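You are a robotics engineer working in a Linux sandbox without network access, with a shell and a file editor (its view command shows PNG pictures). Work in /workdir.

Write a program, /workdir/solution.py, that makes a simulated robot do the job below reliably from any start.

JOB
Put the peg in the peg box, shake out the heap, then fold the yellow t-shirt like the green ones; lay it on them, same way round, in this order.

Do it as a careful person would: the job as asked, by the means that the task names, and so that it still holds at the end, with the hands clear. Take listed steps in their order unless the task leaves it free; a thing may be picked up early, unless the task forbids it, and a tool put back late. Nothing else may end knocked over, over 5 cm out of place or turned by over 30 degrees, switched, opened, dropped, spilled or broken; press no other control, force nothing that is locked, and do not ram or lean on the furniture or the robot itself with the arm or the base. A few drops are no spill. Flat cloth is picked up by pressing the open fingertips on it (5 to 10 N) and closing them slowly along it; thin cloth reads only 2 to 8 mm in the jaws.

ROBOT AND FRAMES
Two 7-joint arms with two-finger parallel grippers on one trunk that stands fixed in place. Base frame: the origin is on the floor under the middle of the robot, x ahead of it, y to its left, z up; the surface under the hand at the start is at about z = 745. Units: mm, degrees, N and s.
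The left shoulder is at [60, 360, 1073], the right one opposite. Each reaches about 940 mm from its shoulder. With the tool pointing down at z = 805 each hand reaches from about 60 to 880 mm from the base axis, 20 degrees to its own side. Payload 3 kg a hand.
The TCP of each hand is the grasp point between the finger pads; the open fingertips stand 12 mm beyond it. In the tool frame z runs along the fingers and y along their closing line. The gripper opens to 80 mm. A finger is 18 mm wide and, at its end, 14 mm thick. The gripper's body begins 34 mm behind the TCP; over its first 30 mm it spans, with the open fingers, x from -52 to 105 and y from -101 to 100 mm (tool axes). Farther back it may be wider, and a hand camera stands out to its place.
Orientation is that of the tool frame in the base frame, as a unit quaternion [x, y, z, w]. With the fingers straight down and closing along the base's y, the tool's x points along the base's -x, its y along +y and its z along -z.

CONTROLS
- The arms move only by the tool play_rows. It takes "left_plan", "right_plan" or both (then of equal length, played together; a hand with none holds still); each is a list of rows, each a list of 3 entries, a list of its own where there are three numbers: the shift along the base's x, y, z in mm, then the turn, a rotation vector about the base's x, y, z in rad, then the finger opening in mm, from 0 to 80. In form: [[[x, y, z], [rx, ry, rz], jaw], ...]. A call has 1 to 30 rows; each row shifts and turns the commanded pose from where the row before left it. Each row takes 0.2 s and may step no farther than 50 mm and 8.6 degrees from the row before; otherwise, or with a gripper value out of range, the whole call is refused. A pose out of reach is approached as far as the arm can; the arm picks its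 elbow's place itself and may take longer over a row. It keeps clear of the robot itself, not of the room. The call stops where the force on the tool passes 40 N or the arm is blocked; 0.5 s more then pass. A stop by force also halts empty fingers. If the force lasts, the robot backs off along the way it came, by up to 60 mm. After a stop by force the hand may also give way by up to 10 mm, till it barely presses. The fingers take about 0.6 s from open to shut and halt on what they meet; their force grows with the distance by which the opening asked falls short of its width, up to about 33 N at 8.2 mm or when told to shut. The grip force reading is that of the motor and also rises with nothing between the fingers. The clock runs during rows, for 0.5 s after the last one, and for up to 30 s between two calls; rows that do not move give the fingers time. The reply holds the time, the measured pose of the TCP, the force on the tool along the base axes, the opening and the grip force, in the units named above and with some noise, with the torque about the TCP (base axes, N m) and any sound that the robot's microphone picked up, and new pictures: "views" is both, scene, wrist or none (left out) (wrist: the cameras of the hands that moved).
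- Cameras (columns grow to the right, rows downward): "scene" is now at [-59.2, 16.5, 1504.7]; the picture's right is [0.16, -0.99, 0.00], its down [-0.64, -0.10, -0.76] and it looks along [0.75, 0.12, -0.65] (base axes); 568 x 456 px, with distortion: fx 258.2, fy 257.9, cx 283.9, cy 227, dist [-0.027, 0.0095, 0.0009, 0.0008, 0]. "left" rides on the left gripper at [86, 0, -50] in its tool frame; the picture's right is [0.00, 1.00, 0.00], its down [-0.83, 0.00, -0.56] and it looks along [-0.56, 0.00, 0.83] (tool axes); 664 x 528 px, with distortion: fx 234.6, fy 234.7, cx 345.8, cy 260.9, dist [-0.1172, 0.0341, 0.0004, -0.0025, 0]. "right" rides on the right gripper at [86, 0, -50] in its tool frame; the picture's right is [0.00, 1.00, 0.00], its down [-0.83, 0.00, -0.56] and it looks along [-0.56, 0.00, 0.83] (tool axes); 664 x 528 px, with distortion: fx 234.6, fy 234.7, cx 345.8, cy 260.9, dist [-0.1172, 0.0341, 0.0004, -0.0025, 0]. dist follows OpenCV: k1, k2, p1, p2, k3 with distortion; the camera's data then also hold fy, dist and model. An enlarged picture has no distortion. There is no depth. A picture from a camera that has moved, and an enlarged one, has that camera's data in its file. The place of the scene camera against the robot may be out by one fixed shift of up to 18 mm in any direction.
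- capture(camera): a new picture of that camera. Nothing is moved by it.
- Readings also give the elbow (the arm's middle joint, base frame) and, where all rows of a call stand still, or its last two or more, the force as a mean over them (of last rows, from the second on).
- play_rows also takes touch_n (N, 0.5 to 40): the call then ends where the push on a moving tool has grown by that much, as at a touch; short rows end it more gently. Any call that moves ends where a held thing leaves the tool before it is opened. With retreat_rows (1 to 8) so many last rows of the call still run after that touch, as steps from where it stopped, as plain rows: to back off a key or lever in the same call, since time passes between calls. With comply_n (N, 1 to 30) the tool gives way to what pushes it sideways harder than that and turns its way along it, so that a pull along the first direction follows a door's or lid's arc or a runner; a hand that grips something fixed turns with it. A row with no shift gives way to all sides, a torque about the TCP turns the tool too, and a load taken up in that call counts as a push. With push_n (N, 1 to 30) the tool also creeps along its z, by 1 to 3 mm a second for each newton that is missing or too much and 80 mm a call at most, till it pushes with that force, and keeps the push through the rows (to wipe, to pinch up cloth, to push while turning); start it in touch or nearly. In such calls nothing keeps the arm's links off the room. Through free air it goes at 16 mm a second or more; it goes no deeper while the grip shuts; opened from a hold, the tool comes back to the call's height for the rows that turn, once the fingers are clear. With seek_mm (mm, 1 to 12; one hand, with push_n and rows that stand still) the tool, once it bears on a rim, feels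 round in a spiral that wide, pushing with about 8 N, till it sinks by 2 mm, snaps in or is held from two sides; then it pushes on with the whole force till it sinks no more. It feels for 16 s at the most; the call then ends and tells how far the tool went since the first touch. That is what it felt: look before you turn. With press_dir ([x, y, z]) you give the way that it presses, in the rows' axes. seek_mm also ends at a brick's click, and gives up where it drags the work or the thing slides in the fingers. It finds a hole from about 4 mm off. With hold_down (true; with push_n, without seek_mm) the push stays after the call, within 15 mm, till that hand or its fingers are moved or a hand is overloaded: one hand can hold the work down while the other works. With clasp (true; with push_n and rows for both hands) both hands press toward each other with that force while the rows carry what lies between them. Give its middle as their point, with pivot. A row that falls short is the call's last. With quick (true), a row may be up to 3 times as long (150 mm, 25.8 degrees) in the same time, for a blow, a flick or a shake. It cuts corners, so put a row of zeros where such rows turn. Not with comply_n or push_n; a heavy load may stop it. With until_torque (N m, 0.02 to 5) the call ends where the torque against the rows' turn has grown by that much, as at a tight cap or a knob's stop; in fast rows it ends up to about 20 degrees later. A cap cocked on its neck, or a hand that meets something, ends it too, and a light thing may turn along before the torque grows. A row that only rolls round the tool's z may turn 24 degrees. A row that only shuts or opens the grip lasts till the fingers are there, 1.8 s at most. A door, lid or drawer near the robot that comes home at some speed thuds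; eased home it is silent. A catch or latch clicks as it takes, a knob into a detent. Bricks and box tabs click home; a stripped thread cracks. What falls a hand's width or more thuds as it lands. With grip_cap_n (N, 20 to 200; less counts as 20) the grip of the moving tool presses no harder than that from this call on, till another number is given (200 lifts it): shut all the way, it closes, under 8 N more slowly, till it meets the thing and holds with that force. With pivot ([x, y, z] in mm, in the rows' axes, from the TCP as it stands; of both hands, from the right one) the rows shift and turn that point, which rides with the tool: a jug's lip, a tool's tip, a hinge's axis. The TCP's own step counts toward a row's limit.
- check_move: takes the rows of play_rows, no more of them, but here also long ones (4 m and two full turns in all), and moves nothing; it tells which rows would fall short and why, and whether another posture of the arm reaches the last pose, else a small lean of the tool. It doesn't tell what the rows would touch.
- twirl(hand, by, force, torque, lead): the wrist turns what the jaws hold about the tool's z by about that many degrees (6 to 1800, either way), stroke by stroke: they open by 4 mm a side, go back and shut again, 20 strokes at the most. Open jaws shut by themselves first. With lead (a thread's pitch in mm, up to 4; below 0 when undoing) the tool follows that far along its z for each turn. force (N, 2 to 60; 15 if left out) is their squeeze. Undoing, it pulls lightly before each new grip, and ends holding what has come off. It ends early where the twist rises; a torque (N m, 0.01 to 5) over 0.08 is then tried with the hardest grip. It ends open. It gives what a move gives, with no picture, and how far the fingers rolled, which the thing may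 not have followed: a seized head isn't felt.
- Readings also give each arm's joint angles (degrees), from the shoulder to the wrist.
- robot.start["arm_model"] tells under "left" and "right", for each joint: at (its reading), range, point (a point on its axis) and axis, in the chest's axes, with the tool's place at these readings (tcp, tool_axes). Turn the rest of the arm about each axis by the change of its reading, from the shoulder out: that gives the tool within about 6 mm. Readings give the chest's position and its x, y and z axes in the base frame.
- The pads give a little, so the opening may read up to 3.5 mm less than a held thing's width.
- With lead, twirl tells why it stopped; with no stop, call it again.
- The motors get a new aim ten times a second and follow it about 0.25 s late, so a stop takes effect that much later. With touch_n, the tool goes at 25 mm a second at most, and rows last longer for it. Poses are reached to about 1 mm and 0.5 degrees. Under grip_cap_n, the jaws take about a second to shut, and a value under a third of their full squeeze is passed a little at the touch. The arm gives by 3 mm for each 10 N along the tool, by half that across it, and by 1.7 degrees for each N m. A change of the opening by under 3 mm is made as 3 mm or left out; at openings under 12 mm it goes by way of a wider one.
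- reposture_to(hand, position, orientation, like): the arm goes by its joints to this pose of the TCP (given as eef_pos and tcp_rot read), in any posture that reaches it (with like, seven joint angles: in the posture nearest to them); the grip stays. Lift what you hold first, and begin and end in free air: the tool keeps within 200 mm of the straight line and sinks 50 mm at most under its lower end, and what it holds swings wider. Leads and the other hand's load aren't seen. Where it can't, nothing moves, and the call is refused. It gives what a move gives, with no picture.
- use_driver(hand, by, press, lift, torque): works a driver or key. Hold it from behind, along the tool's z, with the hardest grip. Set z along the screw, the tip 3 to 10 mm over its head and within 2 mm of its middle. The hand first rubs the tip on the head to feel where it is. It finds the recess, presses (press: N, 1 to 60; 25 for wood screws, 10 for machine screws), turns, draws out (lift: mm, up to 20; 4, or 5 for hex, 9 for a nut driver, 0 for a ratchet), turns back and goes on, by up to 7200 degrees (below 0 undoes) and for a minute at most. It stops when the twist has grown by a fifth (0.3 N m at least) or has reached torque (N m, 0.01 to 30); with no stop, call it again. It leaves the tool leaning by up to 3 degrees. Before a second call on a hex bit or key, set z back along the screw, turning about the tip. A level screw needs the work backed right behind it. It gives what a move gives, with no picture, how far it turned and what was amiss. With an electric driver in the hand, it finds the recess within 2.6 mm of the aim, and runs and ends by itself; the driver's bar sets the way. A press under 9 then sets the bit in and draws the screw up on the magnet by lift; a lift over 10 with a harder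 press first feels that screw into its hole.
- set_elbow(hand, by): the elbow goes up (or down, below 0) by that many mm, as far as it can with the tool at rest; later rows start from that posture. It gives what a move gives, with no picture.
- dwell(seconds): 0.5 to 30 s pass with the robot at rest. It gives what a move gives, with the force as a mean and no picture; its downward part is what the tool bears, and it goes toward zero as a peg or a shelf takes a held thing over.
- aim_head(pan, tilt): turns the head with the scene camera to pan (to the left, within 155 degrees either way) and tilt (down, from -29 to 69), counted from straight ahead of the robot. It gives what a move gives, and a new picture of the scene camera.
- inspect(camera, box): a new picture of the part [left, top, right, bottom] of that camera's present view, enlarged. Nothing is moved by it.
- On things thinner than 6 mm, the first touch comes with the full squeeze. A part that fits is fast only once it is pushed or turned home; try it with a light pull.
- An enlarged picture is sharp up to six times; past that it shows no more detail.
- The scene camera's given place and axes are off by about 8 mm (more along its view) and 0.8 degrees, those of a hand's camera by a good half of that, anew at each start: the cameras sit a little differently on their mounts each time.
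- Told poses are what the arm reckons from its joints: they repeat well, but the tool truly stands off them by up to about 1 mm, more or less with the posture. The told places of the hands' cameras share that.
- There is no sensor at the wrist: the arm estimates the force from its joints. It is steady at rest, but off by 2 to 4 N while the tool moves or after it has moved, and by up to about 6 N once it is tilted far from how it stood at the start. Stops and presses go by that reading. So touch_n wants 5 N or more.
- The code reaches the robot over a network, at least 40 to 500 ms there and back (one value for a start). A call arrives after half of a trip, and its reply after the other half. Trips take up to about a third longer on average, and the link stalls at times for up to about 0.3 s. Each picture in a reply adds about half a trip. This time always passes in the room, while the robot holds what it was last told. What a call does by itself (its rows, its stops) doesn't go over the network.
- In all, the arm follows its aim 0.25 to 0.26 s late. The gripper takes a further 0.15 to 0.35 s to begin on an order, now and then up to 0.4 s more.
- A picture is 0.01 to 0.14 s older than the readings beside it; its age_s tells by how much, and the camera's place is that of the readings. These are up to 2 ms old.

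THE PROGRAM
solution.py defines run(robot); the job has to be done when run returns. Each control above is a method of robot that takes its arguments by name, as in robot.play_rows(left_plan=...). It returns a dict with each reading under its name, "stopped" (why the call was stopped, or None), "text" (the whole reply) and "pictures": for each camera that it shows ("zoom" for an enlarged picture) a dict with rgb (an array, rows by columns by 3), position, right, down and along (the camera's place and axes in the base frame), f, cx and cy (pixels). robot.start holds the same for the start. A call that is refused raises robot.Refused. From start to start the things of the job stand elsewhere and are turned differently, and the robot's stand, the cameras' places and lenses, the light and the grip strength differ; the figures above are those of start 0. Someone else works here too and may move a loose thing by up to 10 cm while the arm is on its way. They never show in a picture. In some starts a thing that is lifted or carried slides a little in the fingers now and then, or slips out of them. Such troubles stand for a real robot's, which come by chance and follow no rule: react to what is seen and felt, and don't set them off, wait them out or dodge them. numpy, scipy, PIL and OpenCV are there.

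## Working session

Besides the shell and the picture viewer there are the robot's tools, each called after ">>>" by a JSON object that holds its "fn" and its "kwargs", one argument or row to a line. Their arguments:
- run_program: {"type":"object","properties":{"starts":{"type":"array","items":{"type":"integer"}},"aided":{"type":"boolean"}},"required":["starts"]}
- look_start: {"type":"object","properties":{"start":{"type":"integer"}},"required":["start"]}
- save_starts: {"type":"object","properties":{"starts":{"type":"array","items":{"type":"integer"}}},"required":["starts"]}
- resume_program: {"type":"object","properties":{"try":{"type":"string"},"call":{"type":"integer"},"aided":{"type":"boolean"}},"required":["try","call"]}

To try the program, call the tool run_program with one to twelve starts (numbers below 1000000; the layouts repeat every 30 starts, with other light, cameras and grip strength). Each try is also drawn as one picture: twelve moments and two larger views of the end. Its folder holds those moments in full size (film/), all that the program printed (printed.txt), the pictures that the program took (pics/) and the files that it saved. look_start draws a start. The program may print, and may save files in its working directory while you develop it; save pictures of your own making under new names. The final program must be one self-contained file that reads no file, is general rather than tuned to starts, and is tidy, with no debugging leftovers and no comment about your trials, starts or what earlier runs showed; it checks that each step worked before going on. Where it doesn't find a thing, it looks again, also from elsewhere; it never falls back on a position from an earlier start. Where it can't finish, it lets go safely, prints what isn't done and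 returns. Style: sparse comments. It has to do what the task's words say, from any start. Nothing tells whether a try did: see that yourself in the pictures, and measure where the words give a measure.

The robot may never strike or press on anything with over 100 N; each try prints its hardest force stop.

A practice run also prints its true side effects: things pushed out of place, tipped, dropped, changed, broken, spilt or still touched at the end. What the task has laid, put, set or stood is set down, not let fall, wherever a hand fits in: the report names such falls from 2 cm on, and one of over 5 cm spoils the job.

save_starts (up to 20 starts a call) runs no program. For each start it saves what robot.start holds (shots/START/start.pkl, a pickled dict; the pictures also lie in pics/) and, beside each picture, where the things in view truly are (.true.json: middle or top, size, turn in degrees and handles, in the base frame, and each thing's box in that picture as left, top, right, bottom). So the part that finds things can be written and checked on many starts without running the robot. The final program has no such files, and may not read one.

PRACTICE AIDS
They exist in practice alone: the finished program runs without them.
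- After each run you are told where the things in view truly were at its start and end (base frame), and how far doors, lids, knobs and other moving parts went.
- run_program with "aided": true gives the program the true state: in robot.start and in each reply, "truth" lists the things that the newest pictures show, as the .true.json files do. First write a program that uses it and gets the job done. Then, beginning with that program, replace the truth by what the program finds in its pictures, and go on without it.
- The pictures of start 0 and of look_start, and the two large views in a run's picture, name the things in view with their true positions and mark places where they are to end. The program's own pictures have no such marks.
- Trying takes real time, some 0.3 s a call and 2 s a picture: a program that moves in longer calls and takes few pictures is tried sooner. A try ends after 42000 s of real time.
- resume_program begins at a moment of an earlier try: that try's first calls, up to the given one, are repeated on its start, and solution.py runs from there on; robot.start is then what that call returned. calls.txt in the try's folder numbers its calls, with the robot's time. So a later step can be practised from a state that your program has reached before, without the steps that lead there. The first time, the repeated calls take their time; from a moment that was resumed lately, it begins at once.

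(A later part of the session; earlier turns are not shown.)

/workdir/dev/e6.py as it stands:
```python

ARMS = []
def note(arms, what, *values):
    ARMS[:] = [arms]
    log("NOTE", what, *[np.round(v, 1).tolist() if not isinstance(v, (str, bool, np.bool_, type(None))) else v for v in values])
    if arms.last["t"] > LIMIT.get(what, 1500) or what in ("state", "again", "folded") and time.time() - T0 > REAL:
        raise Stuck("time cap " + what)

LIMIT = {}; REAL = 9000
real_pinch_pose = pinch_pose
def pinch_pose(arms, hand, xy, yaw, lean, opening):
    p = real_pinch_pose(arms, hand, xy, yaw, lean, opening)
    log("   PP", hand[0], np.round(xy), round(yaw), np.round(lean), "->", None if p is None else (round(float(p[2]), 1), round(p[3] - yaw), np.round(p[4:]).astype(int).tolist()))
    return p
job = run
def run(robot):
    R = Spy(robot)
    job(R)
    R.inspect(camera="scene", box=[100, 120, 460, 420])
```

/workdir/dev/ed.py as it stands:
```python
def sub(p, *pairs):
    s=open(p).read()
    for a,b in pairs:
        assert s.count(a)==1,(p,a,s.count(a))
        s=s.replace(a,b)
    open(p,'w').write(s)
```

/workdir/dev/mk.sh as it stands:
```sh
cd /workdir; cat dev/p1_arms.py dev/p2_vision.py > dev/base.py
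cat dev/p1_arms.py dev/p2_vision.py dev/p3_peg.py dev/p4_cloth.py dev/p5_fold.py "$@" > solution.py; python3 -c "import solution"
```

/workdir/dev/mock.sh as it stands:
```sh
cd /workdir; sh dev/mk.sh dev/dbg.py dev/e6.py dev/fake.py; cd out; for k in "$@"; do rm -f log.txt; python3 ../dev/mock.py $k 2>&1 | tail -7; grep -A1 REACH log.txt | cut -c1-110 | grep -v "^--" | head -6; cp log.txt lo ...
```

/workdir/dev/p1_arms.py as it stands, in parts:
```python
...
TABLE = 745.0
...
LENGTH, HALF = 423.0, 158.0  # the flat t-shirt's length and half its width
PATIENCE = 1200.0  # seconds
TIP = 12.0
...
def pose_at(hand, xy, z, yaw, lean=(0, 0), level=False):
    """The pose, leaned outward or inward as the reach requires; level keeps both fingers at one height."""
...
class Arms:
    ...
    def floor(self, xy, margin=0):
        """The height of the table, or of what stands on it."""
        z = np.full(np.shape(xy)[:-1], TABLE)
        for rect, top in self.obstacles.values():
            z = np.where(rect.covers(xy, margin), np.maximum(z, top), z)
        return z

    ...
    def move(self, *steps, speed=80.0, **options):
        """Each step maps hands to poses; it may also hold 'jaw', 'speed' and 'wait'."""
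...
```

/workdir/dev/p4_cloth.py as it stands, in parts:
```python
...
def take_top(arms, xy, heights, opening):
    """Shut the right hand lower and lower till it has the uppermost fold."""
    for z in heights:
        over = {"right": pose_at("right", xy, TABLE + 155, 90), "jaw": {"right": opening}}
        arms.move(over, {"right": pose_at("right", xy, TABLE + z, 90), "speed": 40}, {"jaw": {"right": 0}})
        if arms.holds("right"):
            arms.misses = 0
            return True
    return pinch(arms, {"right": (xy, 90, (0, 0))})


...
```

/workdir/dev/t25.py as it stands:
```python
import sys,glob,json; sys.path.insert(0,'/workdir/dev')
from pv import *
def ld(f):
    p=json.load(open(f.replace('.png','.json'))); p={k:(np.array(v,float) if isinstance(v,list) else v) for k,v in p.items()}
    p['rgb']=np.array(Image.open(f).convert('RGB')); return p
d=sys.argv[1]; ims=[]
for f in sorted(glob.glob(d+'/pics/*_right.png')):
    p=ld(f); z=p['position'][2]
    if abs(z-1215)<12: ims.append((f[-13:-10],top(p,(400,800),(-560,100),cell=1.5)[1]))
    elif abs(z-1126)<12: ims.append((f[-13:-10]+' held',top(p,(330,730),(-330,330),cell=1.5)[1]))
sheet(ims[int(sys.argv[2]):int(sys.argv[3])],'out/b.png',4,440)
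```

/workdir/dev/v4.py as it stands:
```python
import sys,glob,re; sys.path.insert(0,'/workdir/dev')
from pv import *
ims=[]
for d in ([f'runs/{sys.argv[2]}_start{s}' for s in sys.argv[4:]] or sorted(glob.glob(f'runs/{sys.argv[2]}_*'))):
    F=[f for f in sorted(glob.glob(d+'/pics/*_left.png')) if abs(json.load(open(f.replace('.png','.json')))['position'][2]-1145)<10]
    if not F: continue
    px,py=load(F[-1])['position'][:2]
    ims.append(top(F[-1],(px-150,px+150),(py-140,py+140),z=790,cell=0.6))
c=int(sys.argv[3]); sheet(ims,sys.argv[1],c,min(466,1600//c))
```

>>> {"fn": "resume_program", "kwargs": {
  "try": "036_start506",
  "call": 110
}}

```text
start 506: the program ran to its end; ended at 516 s after 35 calls; force stops 0; side effects: none; picture: runs/040_start506/film.png
truly, at the start (base frame, mm): peg middle [703.0, 455.0, 759.0], turned 129.0 degrees; peg pot top [753.0, 268.0, 759.0], turned -89.0 degrees; yellow t-shirt middle [814.0, -335.0, 777.0], its own corners (two of the hem, then the upper outer ends) [[736.0, -349.0, 746.0], [807.0, -332.0, 746.0], [874.0, -428.0, 746.0], [751.0, -265.0, 746.0]], the middle of its top edge [900.0, -348.0, 750.0], 20% lying open; folded green t-shirt middle [497.0, 334.0, 776.0], turned -94.0 degrees; folded green t-shirt middle [507.0, 333.0, 755.0], turned -96.0 degrees; peg box middle [753.0, 268.0, 777.0], turned -89.0 degrees; small board middle [752.0, 316.0, 750.0], turned -89.0 degrees
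truly, at the end (base frame, mm): peg middle [749.0, 270.0, 767.0], turned 136.0 degrees; peg pot top [752.0, 268.0, 759.0], turned -89.0 degrees; yellow t-shirt middle [617.0, -96.0, 750.0], its own corners (two of the hem, then the upper outer ends) [[730.0, -361.0, 755.0], [554.0, -141.0, 747.0], [730.0, 160.0, 752.0], [413.0, -216.0, 749.0]], the middle of its top edge [505.0, 33.0, 747.0], 70% lying open; folded green t-shirt middle [497.0, 334.0, 776.0], turned -94.0 degrees; folded green t-shirt middle [507.0, 333.0, 755.0], turned -96.0 degrees; peg box middle [752.0, 268.0, 777.0], turned -89.0 degrees; small board middle [752.0, 316.0, 750.0], turned -89.0 degrees
```

```bash
cd /workdir; cp dev/final_c.py solution.py; grep NOTE runs/040_start506/log.txt; grep "take_top\|hang_out/trail" runs/040_start506/log.txt | sed 's/.*\/\([a-z_]*\)\].*| r/\1/; s/F=.*//' | head -30; python3 dev/t25.py runs/040_start506 1 9
```

```text
NOTE state None 61060.0 False 4.7 16.6 0
NOTE state peeled 61892.0 False 5.2 16.3 0
NOTE span right 471.7
NOTE state spread 45312.0 False 6.3 15.1 0
NOTE state hung 74720.0 True 7.7 11.7 0
NOTE span right 479.5
NOTE state spread 101716.0 True 0.9 12.6 0
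take_top [563. -68.] 799.7 o=0.0 
take_top [564. -67.] 794.0 o=0.0 
take_top [564. -68.] 788.5 o=0.0 
take_top [564. -67.] 782.3 o=1.9 
trail [ 598. -471.] 795.0 o=1.9 
trail [ 597. -472.] 795.6 o=3.4 
```

View /workdir/out/b.png

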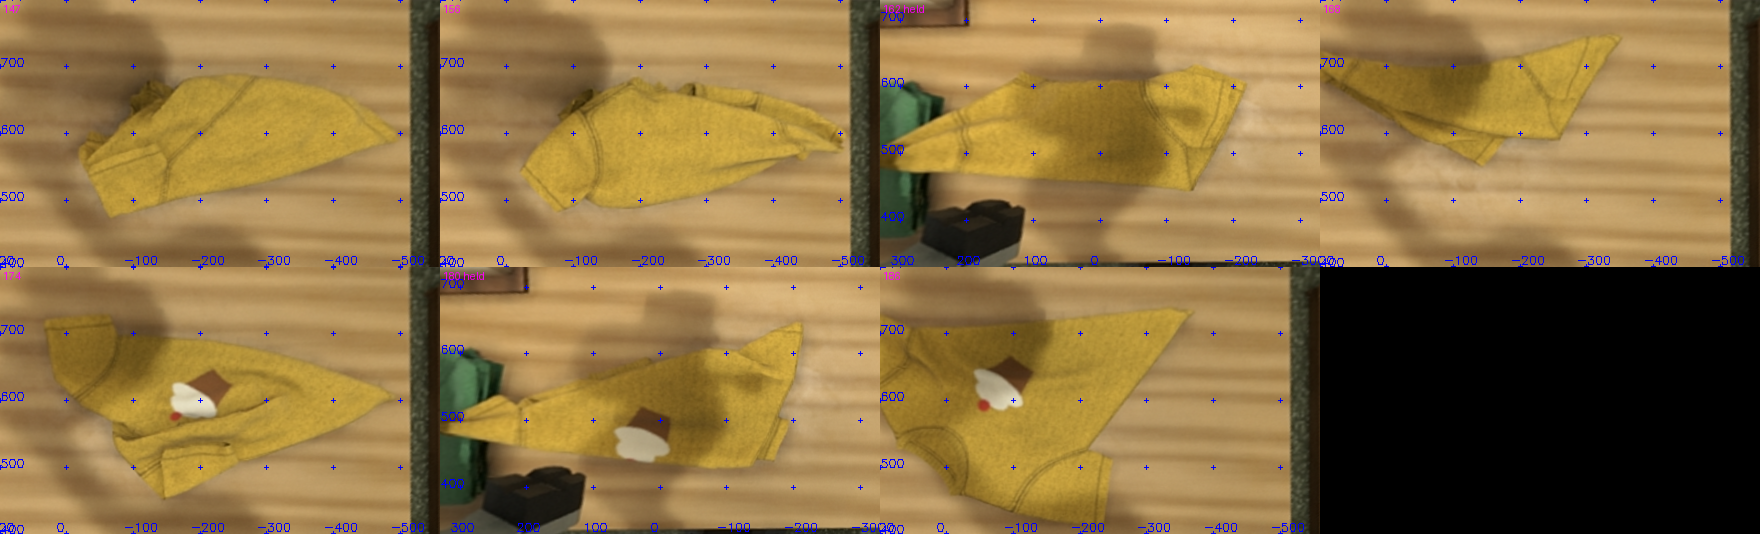

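```bash
cd /workdir; PYTHONPATH=dev python3 - <<'E'
from ed import sub
sub('dev/p4_cloth.py',
('''    for z in heights:
        over = {"right": pose_at("right", xy, TABLE + 155, 90), "jaw": {"right": opening}}
        arms.move(over, {"right": pose_at("right", xy, TABLE + z, 90), "speed": 40}, {"jaw": {"right": 0}})
''','''    for z in arms.floor(xy, 30) + np.array(heights):
        over = {"right": pose_at("right", xy, TABLE + 155, 90), "jaw": {"right": opening}}
        arms.move(over, {"right": pose_at("right", xy, z, 90), "speed": 40}, {"jaw": {"right": 0}})
'''))
sub('dev/p1_arms.py',('PATIENCE = 1200.0','PATIENCE = 1600.0'))
sub('dev/e6.py',('LIMIT.get(what, 1500)','LIMIT.get(what, 1900)'))
E
sh dev/mk.sh dev/dbg.py dev/e6.py; ls runs | grep -o "start5[0-9][0-9]" | sort -u | paste -sd' '; ls shots | grep "^5[0-9][0-9]$" | paste -sd' '
```

```text
start502 start503 start505 start506 start507 start508 start509
```

>>> {"fn": "run_program", "kwargs": {
  "starts": [508,510,511,513,514,515,517,519,520,534,537,538]
}}

```text
start 508: the program ran to its end; ended at 233 s after 70 calls; force stops 0; side effects: none; picture: runs/041_start508/film.png
truly, at the start (base frame, mm): peg middle [593.0, 355.0, 759.0], turned 93.0 degrees; peg pot top [635.0, 167.0, 759.0], turned -90.0 degrees; yellow t-shirt middle [807.0, -450.0, 777.0], its own corners (two of the hem, then the upper outer ends) [[729.0, -436.0, 746.0], [801.0, -445.0, 746.0], [832.0, -557.0, 746.0], [771.0, -362.0, 746.0]], the middle of its top edge [883.0, -491.0, 750.0], 20% lying open; peg box middle [635.0, 167.0, 777.0], turned -90.0 degrees; small board middle [635.0, 215.0, 750.0], turned -90.0 degrees; folded green t-shirt middle [398.0, 294.0, 776.0], turned -103.0 degrees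; folded green t-shirt middle [408.0, 293.0, 755.0], turned -106.0 degrees
truly, at the end (base frame, mm): peg middle [635.0, 167.0, 767.0], turned 132.0 degrees; peg pot top [635.0, 167.0, 759.0], turned -90.0 degrees; yellow t-shirt middle [397.0, 295.0, 800.0], its own corners (two of the hem, then the upper outer ends) [[497.0, 300.0, 798.0], [482.0, 235.0, 795.0], [389.0, 250.0, 796.0], [392.0, 374.0, 807.0]], the middle of its top edge [503.0, 271.0, 788.0], 26% lying open; folded green t-shirt middle [398.0, 294.0, 776.0], turned -103.0 degrees; folded green t-shirt middle [408.0, 293.0, 755.0], turned -106.0 degrees; peg box middle [635.0, 167.0, 777.0], turned -90.0 degrees; small board middle [635.0, 215.0, 750.0], turned -90.0 degrees

start 510: the program ran to its end; ended at 255 s after 69 calls; force stops 0; side effects: none; picture: runs/041_start510/film.png
truly, at the start (base frame, mm): peg middle [657.0, 488.0, 763.0], turned 9.0 degrees; peg pot top [685.0, 367.0, 759.0], turned -90.0 degrees; yellow t-shirt middle [844.0, -253.0, 777.0], its own corners (two of the hem, then the upper outer ends) [[767.0, -232.0, 746.0], [839.0, -247.0, 746.0], [859.0, -362.0, 746.0], [817.0, -162.0, 746.0]], the middle of its top edge [916.0, -301.0, 750.0], 20% lying open; folded green t-shirt middle [444.0, 469.0, 776.0], turned -80.0 degrees; peg box middle [685.0, 367.0, 777.0], turned -90.0 degrees; folded green t-shirt middle [455.0, 481.0, 755.0], turned -82.0 degrees; small board middle [685.0, 415.0, 750.0], turned -90.0 degrees
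truly, at the end (base frame, mm): peg middle [687.0, 363.0, 767.0], turned -49.0 degrees; peg pot top [685.0, 367.0, 759.0], turned -90.0 degrees; yellow t-shirt middle [440.0, 479.0, 800.0], its own corners (two of the hem, then the upper outer ends) [[518.0, 510.0, 803.0], [545.0, 455.0, 792.0], [469.0, 430.0, 796.0], [416.0, 544.0, 802.0]], the middle of its top edge [540.0, 510.0, 788.0], 26% lying open; folded green t-shirt middle [444.0, 469.0, 776.0], turned -80.0 degrees; folded green t-shirt middle [455.0, 481.0, 755.0], turned -82.0 degrees; peg box middle [685.0, 367.0, 777.0], turned -90.0 degrees; small board middle [685.0, 415.0, 750.0], turned -90.0 degrees

start 511: the program ran to its end; ended at 271 s after 75 calls; force stops 0; side effects: none; picture: runs/041_start511/film.png
truly, at the start (base frame, mm): peg middle [644.0, 435.0, 763.0], turned 93.0 degrees; peg pot top [685.0, 317.0, 759.0], turned -90.0 degrees; yellow t-shirt middle [773.0, -251.0, 777.0], its own corners (two of the hem, then the upper outer ends) [[698.0, -277.0, 746.0], [766.0, -250.0, 746.0], [847.0, -333.0, 746.0], [700.0, -192.0, 746.0]], the middle of its top edge [860.0, -251.0, 750.0], 20% lying open; folded green t-shirt middle [448.0, 397.0, 776.0], turned -97.0 degrees; folded green t-shirt middle [458.0, 393.0, 755.0], turned -100.0 degrees; peg box middle [685.0, 317.0, 777.0], turned -90.0 degrees; small board middle [685.0, 365.0, 750.0], turned -90.0 degrees
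truly, at the end (base frame, mm): peg middle [682.0, 321.0, 767.0], turned 133.0 degrees; peg pot top [687.0, 315.0, 759.0], turned -90.0 degrees; yellow t-shirt middle [440.0, 406.0, 799.0], its own corners (two of the hem, then the upper outer ends) [[525.0, 416.0, 802.0], [536.0, 350.0, 793.0], [440.0, 334.0, 797.0], [449.0, 433.0, 803.0]], the middle of its top edge [548.0, 399.0, 789.0], 28% lying open; folded green t-shirt middle [448.0, 397.0, 776.0], turned -97.0 degrees; folded green t-shirt middle [458.0, 393.0, 755.0], turned -100.0 degrees; peg box middle [687.0, 315.0, 777.0], turned -90.0 degrees; small board middle [685.0, 365.0, 750.0], turned -90.0 degrees

start 513: the program ran to its end; ended at 221 s after 67 calls; force stops 0; side effects: none; picture: runs/041_start513/film.png
truly, at the start (base frame, mm): peg middle [659.0, 342.0, 763.0], turned -34.0 degrees; peg pot top [685.0, 217.0, 759.0], turned -90.0 degrees; yellow t-shirt middle [810.0, -370.0, 777.0], its own corners (two of the hem, then the upper outer ends) [[732.0, -384.0, 746.0], [803.0, -368.0, 746.0], [870.0, -463.0, 746.0], [746.0, -300.0, 746.0]], the middle of its top edge [896.0, -383.0, 750.0], 21% lying open; peg box middle [685.0, 217.0, 777.0], turned -90.0 degrees; small board middle [685.0, 265.0, 750.0], turned -90.0 degrees; folded green t-shirt middle [436.0, 304.0, 776.0], turned -97.0 degrees; folded green t-shirt middle [446.0, 300.0, 755.0], turned -100.0 degrees
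truly, at the end (base frame, mm): peg middle [685.0, 217.0, 767.0], turned -49.0 degrees; peg pot top [685.0, 217.0, 759.0], turned -90.0 degrees; yellow t-shirt middle [422.0, 308.0, 800.0], its own corners (two of the hem, then the upper outer ends) [[516.0, 326.0, 802.0], [512.0, 269.0, 798.0], [417.0, 220.0, 795.0], [414.0, 290.0, 794.0]], the middle of its top edge [523.0, 296.0, 789.0], 26% lying open; folded green t-shirt middle [436.0, 304.0, 776.0], turned -97.0 degrees; folded green t-shirt middle [446.0, 300.0, 755.0], turned -100.0 degrees; peg box middle [685.0, 217.0, 777.0], turned -90.0 degrees; small board middle [685.0, 265.0, 750.0], turned -90.0 degrees

start 514: the program ran to its end; ended at 250 s after 71 calls; force stops 0; side effects: none; picture: runs/041_start514/film.png
truly, at the start (base frame, mm): peg middle [615.0, 491.0, 763.0], turned -174.0 degrees; peg pot top [684.0, 405.0, 759.0], turned -18.0 degrees; yellow t-shirt middle [798.0, -276.0, 777.0], its own corners (two of the hem, then the upper outer ends) [[719.0, -278.0, 746.0], [792.0, -272.0, 746.0], [845.0, -376.0, 746.0], [746.0, -197.0, 746.0]], the middle of its top edge [881.0, -301.0, 750.0], 20% lying open; peg box middle [684.0, 405.0, 777.0], turned -18.0 degrees; small board middle [635.0, 415.0, 750.0], turned -90.0 degrees; folded green t-shirt middle [389.0, 461.0, 776.0], turned -88.0 degrees; folded green t-shirt middle [399.0, 465.0, 755.0], turned -91.0 degrees
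truly, at the end (base frame, mm): peg middle [684.0, 403.0, 767.0], turned -158.0 degrees; peg pot top [685.0, 405.0, 759.0], turned -18.0 degrees; yellow t-shirt middle [381.0, 458.0, 800.0], its own corners (two of the hem, then the upper outer ends) [[455.0, 492.0, 800.0], [464.0, 447.0, 801.0], [412.0, 417.0, 796.0], [392.0, 426.0, 804.0]], the middle of its top edge [482.0, 464.0, 789.0], 26% lying open; folded green t-shirt middle [389.0, 461.0, 776.0], turned -88.0 degrees; folded green t-shirt middle [399.0, 465.0, 755.0], turned -91.0 degrees; small board middle [635.0, 415.0, 750.0], turned -90.0 degrees; peg box middle [685.0, 405.0, 777.0], turned -18.0 degrees

start 515: the program ran to its end; ended at 240 s after 71 calls; force stops 0; side effects: none; picture: runs/041_start515/film.png
truly, at the start (base frame, mm): peg middle [684.0, 222.0, 763.0], turned 166.0 degrees; peg pot top [685.0, 117.0, 759.0], turned -90.0 degrees; yellow t-shirt middle [802.0, -498.0, 777.0], its own corners (two of the hem, then the upper outer ends) [[726.0, -520.0, 746.0], [795.0, -496.0, 746.0], [872.0, -584.0, 746.0], [732.0, -435.0, 746.0]], the middle of its top edge [889.0, -502.0, 750.0], 21% lying open; folded green t-shirt middle [442.0, 209.0, 776.0], turned -86.0 degrees; folded green t-shirt middle [454.0, 216.0, 755.0], turned -88.0 degrees; peg box middle [685.0, 117.0, 777.0], turned -90.0 degrees; small board middle [685.0, 165.0, 750.0], turned -90.0 degrees
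truly, at the end (base frame, mm): peg middle [683.0, 119.0, 767.0], turned 132.0 degrees; peg pot top [685.0, 117.0, 759.0], turned -90.0 degrees; yellow t-shirt middle [431.0, 212.0, 799.0], its own corners (two of the hem, then the upper outer ends) [[518.0, 256.0, 796.0], [519.0, 169.0, 797.0], [455.0, 158.0, 796.0], [463.0, 178.0, 807.0]], the middle of its top edge [535.0, 225.0, 788.0], 28% lying open; folded green t-shirt middle [442.0, 209.0, 776.0], turned -86.0 degrees; folded green t-shirt middle [454.0, 216.0, 755.0], turned -88.0 degrees; peg box middle [685.0, 117.0, 777.0], turned -90.0 degrees; small board middle [685.0, 165.0, 750.0], turned -90.0 degrees

start 517: the program ran to its end; ended at 283 s after 70 calls; force stops 0; side effects: none; picture: runs/041_start517/film.png
truly, at the start (base frame, mm): peg middle [600.0, 425.0, 763.0], turned 110.0 degrees; peg pot top [680.0, 298.0, 759.0], turned 172.0 degrees; yellow t-shirt middle [771.0, -351.0, 777.0], its own corners (two of the hem, then the upper outer ends) [[693.0, -365.0, 746.0], [764.0, -348.0, 746.0], [831.0, -444.0, 746.0], [708.0, -281.0, 746.0]], the middle of its top edge [857.0, -364.0, 750.0], 21% lying open; peg box middle [680.0, 298.0, 777.0], turned 172.0 degrees; small board middle [635.0, 315.0, 750.0], turned -90.0 degrees; folded green t-shirt middle [370.0, 338.0, 776.0], turned -90.0 degrees; folded green t-shirt middle [380.0, 340.0, 755.0], turned -93.0 degrees
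truly, at the end (base frame, mm): peg middle [674.0, 300.0, 767.0], turned 129.0 degrees; peg pot top [680.0, 298.0, 759.0], turned 172.0 degrees; yellow t-shirt middle [360.0, 342.0, 800.0], its own corners (two of the hem, then the upper outer ends) [[461.0, 371.0, 799.0], [464.0, 305.0, 796.0], [379.0, 285.0, 796.0], [348.0, 425.0, 797.0]], the middle of its top edge [469.0, 339.0, 793.0], 27% lying open; folded green t-shirt middle [370.0, 338.0, 776.0], turned -90.0 degrees; folded green t-shirt middle [380.0, 340.0, 755.0], turned -93.0 degrees; small board middle [635.0, 315.0, 750.0], turned -90.0 degrees; peg box middle [680.0, 298.0, 777.0], turned 172.0 degrees

start 519: the program ran to its end; ended at 243 s after 71 calls; force stops 0; side effects: none; picture: runs/041_start519/film.png
truly, at the start (base frame, mm): peg middle [650.0, 216.0, 763.0], turned 92.0 degrees; peg pot top [635.0, 67.0, 759.0], turned -90.0 degrees; yellow t-shirt middle [673.0, -548.0, 777.0], its own corners (two of the hem, then the upper outer ends) [[595.0, -563.0, 746.0], [666.0, -546.0, 746.0], [735.0, -640.0, 746.0], [609.0, -479.0, 746.0]], the middle of its top edge [759.0, -560.0, 750.0], 21% lying open; folded green t-shirt middle [407.0, 144.0, 776.0], turned -92.0 degrees; folded green t-shirt middle [417.0, 145.0, 755.0], turned -95.0 degrees; peg box middle [635.0, 67.0, 777.0], turned -90.0 degrees; small board middle [635.0, 115.0, 750.0], turned -90.0 degrees
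truly, at the end (base frame, mm): peg middle [638.0, 69.0, 767.0], turned 50.0 degrees; peg pot top [635.0, 67.0, 759.0], turned -90.0 degrees; yellow t-shirt middle [398.0, 141.0, 799.0], its own corners (two of the hem, then the upper outer ends) [[490.0, 170.0, 802.0], [491.0, 114.0, 798.0], [404.0, 64.0, 796.0], [418.0, 109.0, 811.0]], the middle of its top edge [507.0, 137.0, 788.0], 26% lying open; folded green t-shirt middle [407.0, 144.0, 776.0], turned -92.0 degrees; folded green t-shirt middle [417.0, 145.0, 755.0], turned -95.0 degrees; peg box middle [635.0, 67.0, 777.0], turned -90.0 degrees; small board middle [635.0, 115.0, 750.0], turned -90.0 degrees

start 520: the program ran to its end; ended at 248 s after 74 calls; force stops 0; side effects: none; picture: runs/041_start520/film.png
truly, at the start (base frame, mm): peg middle [633.0, 413.0, 763.0], turned -156.0 degrees; peg pot top [667.0, 315.0, 759.0], turned 84.0 degrees; yellow t-shirt middle [723.0, -326.0, 777.0], its own corners (two of the hem, then the upper outer ends) [[652.0, -362.0, 746.0], [715.0, -326.0, 746.0], [808.0, -397.0, 746.0], [642.0, -278.0, 746.0]], the middle of its top edge [809.0, -314.0, 750.0], 21% lying open; folded green t-shirt middle [412.0, 355.0, 776.0], turned -82.0 degrees; folded green t-shirt middle [423.0, 365.0, 755.0], turned -85.0 degrees; peg box middle [667.0, 315.0, 777.0], turned 84.0 degrees; small board middle [661.0, 310.0, 750.0], turned -80.0 degrees
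truly, at the end (base frame, mm): peg middle [658.0, 295.0, 767.0], turned 110.0 degrees; peg pot top [667.0, 308.0, 759.0], turned 86.0 degrees; yellow t-shirt middle [404.0, 355.0, 799.0], its own corners (two of the hem, then the upper outer ends) [[485.0, 405.0, 796.0], [500.0, 339.0, 799.0], [416.0, 279.0, 795.0], [433.0, 323.0, 802.0]], the middle of its top edge [505.0, 364.0, 790.0], 26% lying open; folded green t-shirt middle [412.0, 355.0, 776.0], turned -82.0 degrees; folded green t-shirt middle [423.0, 365.0, 755.0], turned -85.0 degrees; peg box middle [667.0, 308.0, 777.0], turned 86.0 degrees; small board middle [661.0, 310.0, 750.0], turned -80.0 degrees

start 534: the program ran to its end; ended at 228 s after 68 calls; force stops 0; side effects: none; picture: runs/041_start534/film.png
truly, at the start (base frame, mm): peg middle [585.0, 290.0, 763.0], turned 103.0 degrees; peg pot top [635.0, 167.0, 759.0], turned -90.0 degrees; yellow t-shirt middle [774.0, -469.0, 777.0], its own corners (two of the hem, then the upper outer ends) [[695.0, -461.0, 746.0], [768.0, -464.0, 746.0], [807.0, -574.0, 746.0], [732.0, -384.0, 746.0]], the middle of its top edge [853.0, -505.0, 750.0], 21% lying open; peg box middle [635.0, 167.0, 777.0], turned -90.0 degrees; small board middle [635.0, 215.0, 750.0], turned -90.0 degrees; folded green t-shirt middle [377.0, 277.0, 776.0], turned -89.0 degrees; folded green t-shirt middle [387.0, 281.0, 755.0], turned -92.0 degrees; red-checked towel middle [770.0, 436.0, 771.0], its own corners [[755.0, 416.0, 746.0], [872.0, 399.0, 752.0], [746.0, 393.0, 794.0], [638.0, 404.0, 754.0]], 16% lying open
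truly, at the end (base frame, mm): peg middle [633.0, 170.0, 767.0], turned 133.0 degrees; peg pot top [635.0, 167.0, 759.0], turned -90.0 degrees; yellow t-shirt middle [366.0, 278.0, 799.0], its own corners (two of the hem, then the upper outer ends) [[456.0, 307.0, 803.0], [457.0, 250.0, 797.0], [381.0, 225.0, 796.0], [391.0, 240.0, 806.0]], the middle of its top edge [469.0, 276.0, 788.0], 27% lying open; folded green t-shirt middle [377.0, 277.0, 776.0], turned -89.0 degrees; folded green t-shirt middle [387.0, 281.0, 755.0], turned -92.0 degrees; peg box middle [635.0, 167.0, 777.0], turned -90.0 degrees; small board middle [635.0, 215.0, 750.0], turned -90.0 degrees

start 537: the program ran to its end; ended at 245 s after 68 calls; force stops 0; side effects: none; picture: runs/041_start537/film.png
truly, at the start (base frame, mm): peg middle [696.0, 324.0, 763.0], turned -65.0 degrees; peg pot top [751.0, 169.0, 759.0], turned -87.0 degrees; yellow t-shirt middle [830.0, -441.0, 777.0], its own corners (two of the hem, then the upper outer ends) [[752.0, -457.0, 746.0], [823.0, -439.0, 746.0], [893.0, -532.0, 746.0], [764.0, -373.0, 746.0]], the middle of its top edge [916.0, -451.0, 750.0], 21% lying open; folded green t-shirt middle [509.0, 277.0, 776.0], turned -85.0 degrees; folded green t-shirt middle [521.0, 284.0, 755.0], turned -88.0 degrees; peg box middle [751.0, 169.0, 777.0], turned -87.0 degrees; small board middle [749.0, 217.0, 750.0], turned -87.0 degrees
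truly, at the end (base frame, mm): peg middle [753.0, 163.0, 767.0], turned -46.0 degrees; peg pot top [751.0, 169.0, 759.0], turned -87.0 degrees; yellow t-shirt middle [497.0, 275.0, 799.0], its own corners (two of the hem, then the upper outer ends) [[576.0, 314.0, 807.0], [593.0, 249.0, 800.0], [512.0, 218.0, 798.0], [524.0, 250.0, 795.0]], the middle of its top edge [593.0, 280.0, 788.0], 27% lying open; folded green t-shirt middle [509.0, 277.0, 776.0], turned -85.0 degrees; folded green t-shirt middle [521.0, 284.0, 755.0], turned -88.0 degrees; peg box middle [751.0, 169.0, 777.0], turned -87.0 degrees; small board middle [749.0, 217.0, 750.0], turned -87.0 degrees

start 538: the program ran to its end; ended at 228 s after 70 calls; force stops 0; side effects: none; picture: runs/041_start538/film.png
truly, at the start (base frame, mm): peg middle [593.0, 355.0, 759.0], turned 93.0 degrees; peg pot top [635.0, 167.0, 759.0], turned -90.0 degrees; yellow t-shirt middle [807.0, -450.0, 777.0], its own corners (two of the hem, then the upper outer ends) [[729.0, -436.0, 746.0], [801.0, -445.0, 746.0], [832.0, -557.0, 746.0], [771.0, -362.0, 746.0]], the middle of its top edge [883.0, -491.0, 750.0], 20% lying open; peg box middle [635.0, 167.0, 777.0], turned -90.0 degrees; small board middle [635.0, 215.0, 750.0], turned -90.0 degrees; folded green t-shirt middle [398.0, 294.0, 776.0], turned -103.0 degrees; folded green t-shirt middle [408.0, 293.0, 755.0], turned -106.0 degrees
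truly, at the end (base frame, mm): peg middle [634.0, 166.0, 767.0], turned 130.0 degrees; peg pot top [635.0, 167.0, 759.0], turned -90.0 degrees; yellow t-shirt middle [396.0, 295.0, 799.0], its own corners (two of the hem, then the upper outer ends) [[485.0, 312.0, 801.0], [477.0, 229.0, 797.0], [406.0, 232.0, 796.0], [393.0, 248.0, 808.0]], the middle of its top edge [495.0, 270.0, 789.0], 27% lying open; folded green t-shirt middle [398.0, 294.0, 776.0], turned -103.0 degrees; folded green t-shirt middle [408.0, 293.0, 755.0], turned -106.0 degrees; peg box middle [635.0, 167.0, 777.0], turned -90.0 degrees; small board middle [635.0, 215.0, 750.0], turned -90.0 degrees
```

```bash
cd /workdir; cp dev/final_c.py solution.py; for d in runs/041_*; do echo "== $d $(cat $d/printed.txt)"; grep "NOTE state" $d/log.txt | cut -d' ' -f3 | cut -c1-3 | paste -sd' '; grep "NOTE packet\|NOTE stacked\|NOTE again" $d/log.txt | cut -c6-; grep -i "TEXT.*\(force on\|blocked\|passed\|stopped\)" $d/log.txt | sed 's/q=\[[^]]*\]//g' | cut -c1-330; done; python3 dev/v4.py out/a.png 041 4
```

```text
== runs/041_start508 
Non spr sho
packet [559.0, -145.4] 0.2 186.9 218.9 True True -2
stacked [3.6, 10.0] -4.5 186.5 212.2 True -12 [6.5, 11.2, 4.0, -5.3]
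#9 +22 t=21.8 [do_job/stow_peg/place_peg/set_peg]  touch_n=6 rows=8 | l [636. 167.] 771.6 o=16.8 F=[1. 0. 0.]  TEXT ["stopped in row 8 (left hand): the force on the tool changed by as much as was asked; the commanded pose now lies on the row's line, as far along as the tool got"]
== runs/041_start510 
Non spr sho
packet [608.5, -65.0] -0.1 181.5 223.2 True True -6
stacked [-8.1, 12.7] 3.1 182.2 218.9 True -10 [-3.5, 14.1, 15.3, -5.5]
#6 +12 t=13.3 [do_job/stow_peg/pick_peg]  touch_n=7 rows=16 | l [654. 486.] 767.6 o=37.8 F=[-1.  0.  1.]  TEXT ["stopped in row 14 (left hand): the force on the tool changed by as much as was asked; the commanded pose now lies on the row's line, as far along as the tool got"]
#11 +28 t=25.2 [do_job/stow_peg/place_peg/set_peg]  touch_n=6 rows=8 | l [683. 368.] 775.6 o=15.7 F=[-1.  1.  2.]  TEXT ["stopped in row 8 (left hand): the force on the tool changed by as much as was asked; the commanded pose now lies on the row's line, as far along as the tool got"]
== runs/041_start511 
Non spr sho
packet [605.3, -62.2] -1.9 189.1 219.7 True True -4
stacked [-8.8, 4.3] 0.5 194.3 221.8 True -4 [0.4, 17.2, 6.8, -0.4]
#4 +10 t=10.7 [do_job/stow_peg/pick_peg]  touch_n=7 rows=16 | l [643. 433.] 767.5 o=38.5 F=[1. 2. 1.]  TEXT ["stopped in row 14 (left hand): the force on the tool changed by as much as was asked; the commanded pose now lies on the row's line, as far along as the tool got"]
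#10 +22 t=26.1 [do_job/stow_peg/pick_peg]  touch_n=7 rows=16 | l [728. 427.] 772.0 o=38.0 F=[-1.  2.  1.]  TEXT ["stopped in row 12 (left hand): the force on the tool changed by as much as was asked; the commanded pose now lies on the row's line, as far along as the tool got"]
#15 +36 t=37.7 [do_job/stow_peg/place_peg/set_peg]  touch_n=6 rows=8 | l [686. 316.] 777.8 o=15.7 F=[-0.  1.  1.]  TEXT ["stopped in row 8 (left hand): the force on the tool changed by as much as was asked; the commanded pose now lies on the row's line, as far along as the tool got"]
== runs/041_start513 
Non spr sho
packet [568.3, -124.3] -1.0 180.7 218.9 True True 2
stacked [-4.9, -6.1] -1.1 183.9 212.3 True 0 [-1.5, 11.4, -9.8, 3.6]
#4 +8 t=9.2 [do_job/stow_peg/pick_peg]  touch_n=7 rows=16 | l [659. 344.] 767.2 o=38.3 F=[-0. -1.  2.]  TEXT ["stopped in row 14 (left hand): the force on the tool changed by as much as was asked; the commanded pose now lies on the row's line, as far along as the tool got"]
#9 +21 t=19.2 [do_job/stow_peg/place_peg/set_peg]  touch_n=6 rows=8 | l [685. 218.] 775.2 o=16.2 F=[-0.  0.  1.]  TEXT ["stopped in row 8 (left hand): the force on the tool changed by as much as was asked; the commanded pose now lies on the row's line, as far along as the tool got"]
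== runs/041_start514 
Non spr sho
packet [623.2, -60.0] 0.5 179.5 223.6 True True 2
stacked [1.1, 0.4] 2.6 185.6 210.2 True 4 [9.5, 1.7, 0.8, 0.3]
#4 +9 t=10.3 [do_job/stow_peg/pick_peg]  touch_n=7 rows=16 | l [618. 488.] 767.6 o=38.3 F=[-1. -2.  2.]  TEXT ["stopped in row 14 (left hand): the force on the tool changed by as much as was asked; the commanded pose now lies on the row's line, as far along as the tool got"]
#9 +23 t=22.5 [do_job/stow_peg/place_peg/set_peg]  touch_n=6 rows=8 | l [685. 404.] 775.4 o=16.2 F=[-2. -1.  0.]  TEXT ["stopped in row 8 (left hand): the force on the tool changed by as much as was asked; the commanded pose now lies on the row's line, as far along as the tool got"]
== runs/041_start515 
Non spr sho
packet [559.3, -149.5] -2.8 188.8 217.6 True True -12
stacked [-0.1, -0.4] -3.3 196.3 215.5 True -14 [9.9, 12.7, -0.5, 3.8]
#4 +9 t=9.2 [do_job/stow_peg/pick_peg]  touch_n=7 rows=16 | l [685. 222.] 767.0 o=38.3 F=[ 1. -1.  3.]  TEXT ["stopped in row 15 (left hand): the force on the tool changed by as much as was asked; the commanded pose now lies on the row's line, as far along as the tool got"]
#9 +22 t=21.0 [do_job/stow_peg/place_peg/set_peg]  touch_n=6 rows=8 | l [684. 117.] 774.7 o=16.5 F=[1. 1. 2.]  TEXT ["stopped in row 8 (left hand): the force on the tool changed by as much as was asked; the commanded pose now lies on the row's line, as far along as the tool got"]
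#56 +2657 t=195.7 [fold/fold_length/lift_shoulders/pinch]   rows=8 | l [346. -63.] 761.9 o=10.0 F=[2. 0. 1.]  | r [ 341. -204.] 762.1 o=13.2 F=[-0.  2. -0.]  TEXT ['stopped in row 5 (right hand): the held thing left the tool; the commanded pose is now the measured one']
== runs/041_start517 
Non spr sho
packet [595.4, -64.5] 1.2 180.9 213.4 True True 6
stacked [-1.5, 2.4] -1.0 187.2 221.0 True 0 [3.0, 7.0, 5.0, 1.0]
#4 +9 t=10.8 [do_job/stow_peg/pick_peg]  touch_n=7 rows=16 | l [603. 422.] 767.2 o=37.8 F=[-1.  1. -0.]  TEXT ["stopped in row 14 (left hand): the force on the tool changed by as much as was asked; the commanded pose now lies on the row's line, as far along as the tool got"]
#9 +25 t=23.9 [do_job/stow_peg/place_peg/set_peg]  touch_n=6 rows=8 | l [678. 299.] 774.7 o=16.1 F=[-0. -0.  2.]  TEXT ["stopped in row 8 (left hand): the force on the tool changed by as much as was asked; the commanded pose now lies on the row's line, as far along as the tool got"]
== runs/041_start519 
Non spr sho
packet [532.5, -167.1] -3.0 178.2 213.6 True True 2
stacked [-0.7, 2.9] -0.2 183.6 215.7 True 6 [4.0, 5.2, 4.1, -1.5]
#4 +9 t=9.8 [do_job/stow_peg/pick_peg]  touch_n=7 rows=16 | l [650. 213.] 766.9 o=38.2 F=[1. 0. 1.]  TEXT ["stopped in row 14 (left hand): the force on the tool changed by as much as was asked; the commanded pose now lies on the row's line, as far along as the tool got"]
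#9 +22 t=21.1 [do_job/stow_peg/place_peg/set_peg]  touch_n=6 rows=8 | l [635.  67.] 774.4 o=16.2 F=[2. 1. 1.]  TEXT ["stopped in row 8 (left hand): the force on the tool changed by as much as was asked; the commanded pose now lies on the row's line, as far along as the tool got"]
#57 +2593 t=195.4 [fold/fold_length/lift_shoulders/pinch]   rows=8 | l [345. -92.] 762.0 o=11.0 F=[-0.  0. -1.]  | r [ 343. -233.] 762.2 o=10.0 F=[-2. -0.  3.]  TEXT ['stopped in row 5 (right hand): the held thing left the tool; the commanded pose is now the measured one']
== runs/041_start520 
Non spr sho
packet [604.0, -75.3] -2.4 176.9 217.2 True True 8
stacked [-4.3, 1.1] -0.9 180.7 210.6 True 8 [1.7, 8.8, -1.8, -2.4]
#4 +9 t=8.9 [do_job/stow_peg/pick_peg]  touch_n=7 rows=16 | l [631. 412.] 767.3 o=37.7 F=[-2. -2.  0.]  TEXT ["stopped in row 16 (left hand): the force on the tool changed by as much as was asked; the commanded pose now lies on the row's line, as far along as the tool got"]
#7 +14 t=13.7 [do_job/stow_peg/place_peg/look]  quick=True views=wrist rows=7 | l [660. 353.] 871.6 o=0.0 F=[-1. -1.  0.]  TEXT ['stopped in row 3 (left hand): the held thing left the tool; the commanded pose is now the measured one']
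#12 +23 t=23.8 [do_job/stow_peg/pick_peg]  touch_n=7 rows=16 | l [616. 448.] 764.9 o=38.0 F=[-1. -1.  0.]  TEXT ["stopped in row 16 (left hand): the force on the tool changed by as much as was asked; the commanded pose now lies on the row's line, as far along as the tool got"]
#15 +30 t=29.5 [do_job/stow_peg/place_peg/look]  quick=True views=wrist rows=6 | l [699. 272.] 906.1 o=0.0 F=[-1. -2.  0.]  TEXT ['stopped in row 5 (left hand): the held thing left the tool; the commanded pose is now the measured one']
#68 +3265 t=232.8 [do_job/stack/carry/pinch]   rows=8 | l [683.  -8.] 765.6 o=13.4 F=[-1. -2.  4.]  | r [ 676. -150.] 765.5 o=13.6 F=[ 1. -0.  1.]  TEXT ['stopped in row 5 (left hand): the held thing left the tool; the commanded pose is now the measured one']
== runs/041_start534 
Non spr sho
packet [562.7, -141.5] -2.5 180.9 216.4 True True 0
stacked [0.0, -0.3] -0.9 187.2 214.2 True -2 [7.0, 9.0, -2.0, 2.0]
#4 +8 t=9.0 [do_job/stow_peg/pick_peg]  touch_n=7 rows=16 | l [586. 288.] 768.0 o=38.4 F=[-0. -0.  2.]  TEXT ["stopped in row 14 (left hand): the force on the tool changed by as much as was asked; the commanded pose now lies on the row's line, as far along as the tool got"]
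#9 +21 t=20.0 [do_job/stow_peg/place_peg/set_peg]  touch_n=6 rows=8 | l [635. 168.] 775.7 o=16.3 F=[-0.  1.  1.]  TEXT ["stopped in row 8 (left hand): the force on the tool changed by as much as was asked; the commanded pose now lies on the row's line, as far along as the tool got"]
== runs/041_start537 
Non spr sho
packet [573.4, -129.5] -0.8 189.8 217.5 True True 2
stacked [-2.4, -3.1] 2.9 195.3 213.6 True 2 [11.0, 10.3, -5.4, 6.2]
#4 +8 t=9.3 [do_job/stow_peg/pick_peg]  touch_n=7 rows=16 | l [695. 330.] 767.3 o=37.4 F=[ 0. -2.  0.]  TEXT ["stopped in row 15 (left hand): the force on the tool changed by as much as was asked; the commanded pose now lies on the row's line, as far along as the tool got"]
#9 +21 t=20.1 [do_job/stow_peg/place_peg/set_peg]  touch_n=6 rows=8 | l [750. 168.] 775.0 o=15.8 F=[-0.  0.  3.]  TEXT ["stopped in row 8 (left hand): the force on the tool changed by as much as was asked; the commanded pose now lies on the row's line, as far along as the tool got"]
== runs/041_start538 
Non spr sho
packet [560.7, -139.7] -0.9 183.4 213.0 True True 6
stacked [-1.9, 7.8] -2.4 189.9 213.1 True -8 [5.0, 13.1, 3.4, -5.9]
#9 +21 t=20.9 [do_job/stow_peg/place_peg/set_peg]  touch_n=6 rows=8 | l [635. 168.] 771.6 o=16.8 F=[ 0. -0.  1.]  TEXT ["stopped in row 8 (left hand): the force on the tool changed by as much as was asked; the commanded pose now lies on the row's line, as far along as the tool got"]
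#54 +2443 t=183.6 [fold/fold_length/lift_shoulders/pinch]   rows=8 | l [341. -58.] 763.3 o=12.8 F=[1. 0. 2.]  | r [ 337. -200.] 761.3 o=10.6 F=[-1. -2.  2.]  TEXT ['stopped in row 5 (left hand): the held thing left the tool; the commanded pose is now the measured one']
```

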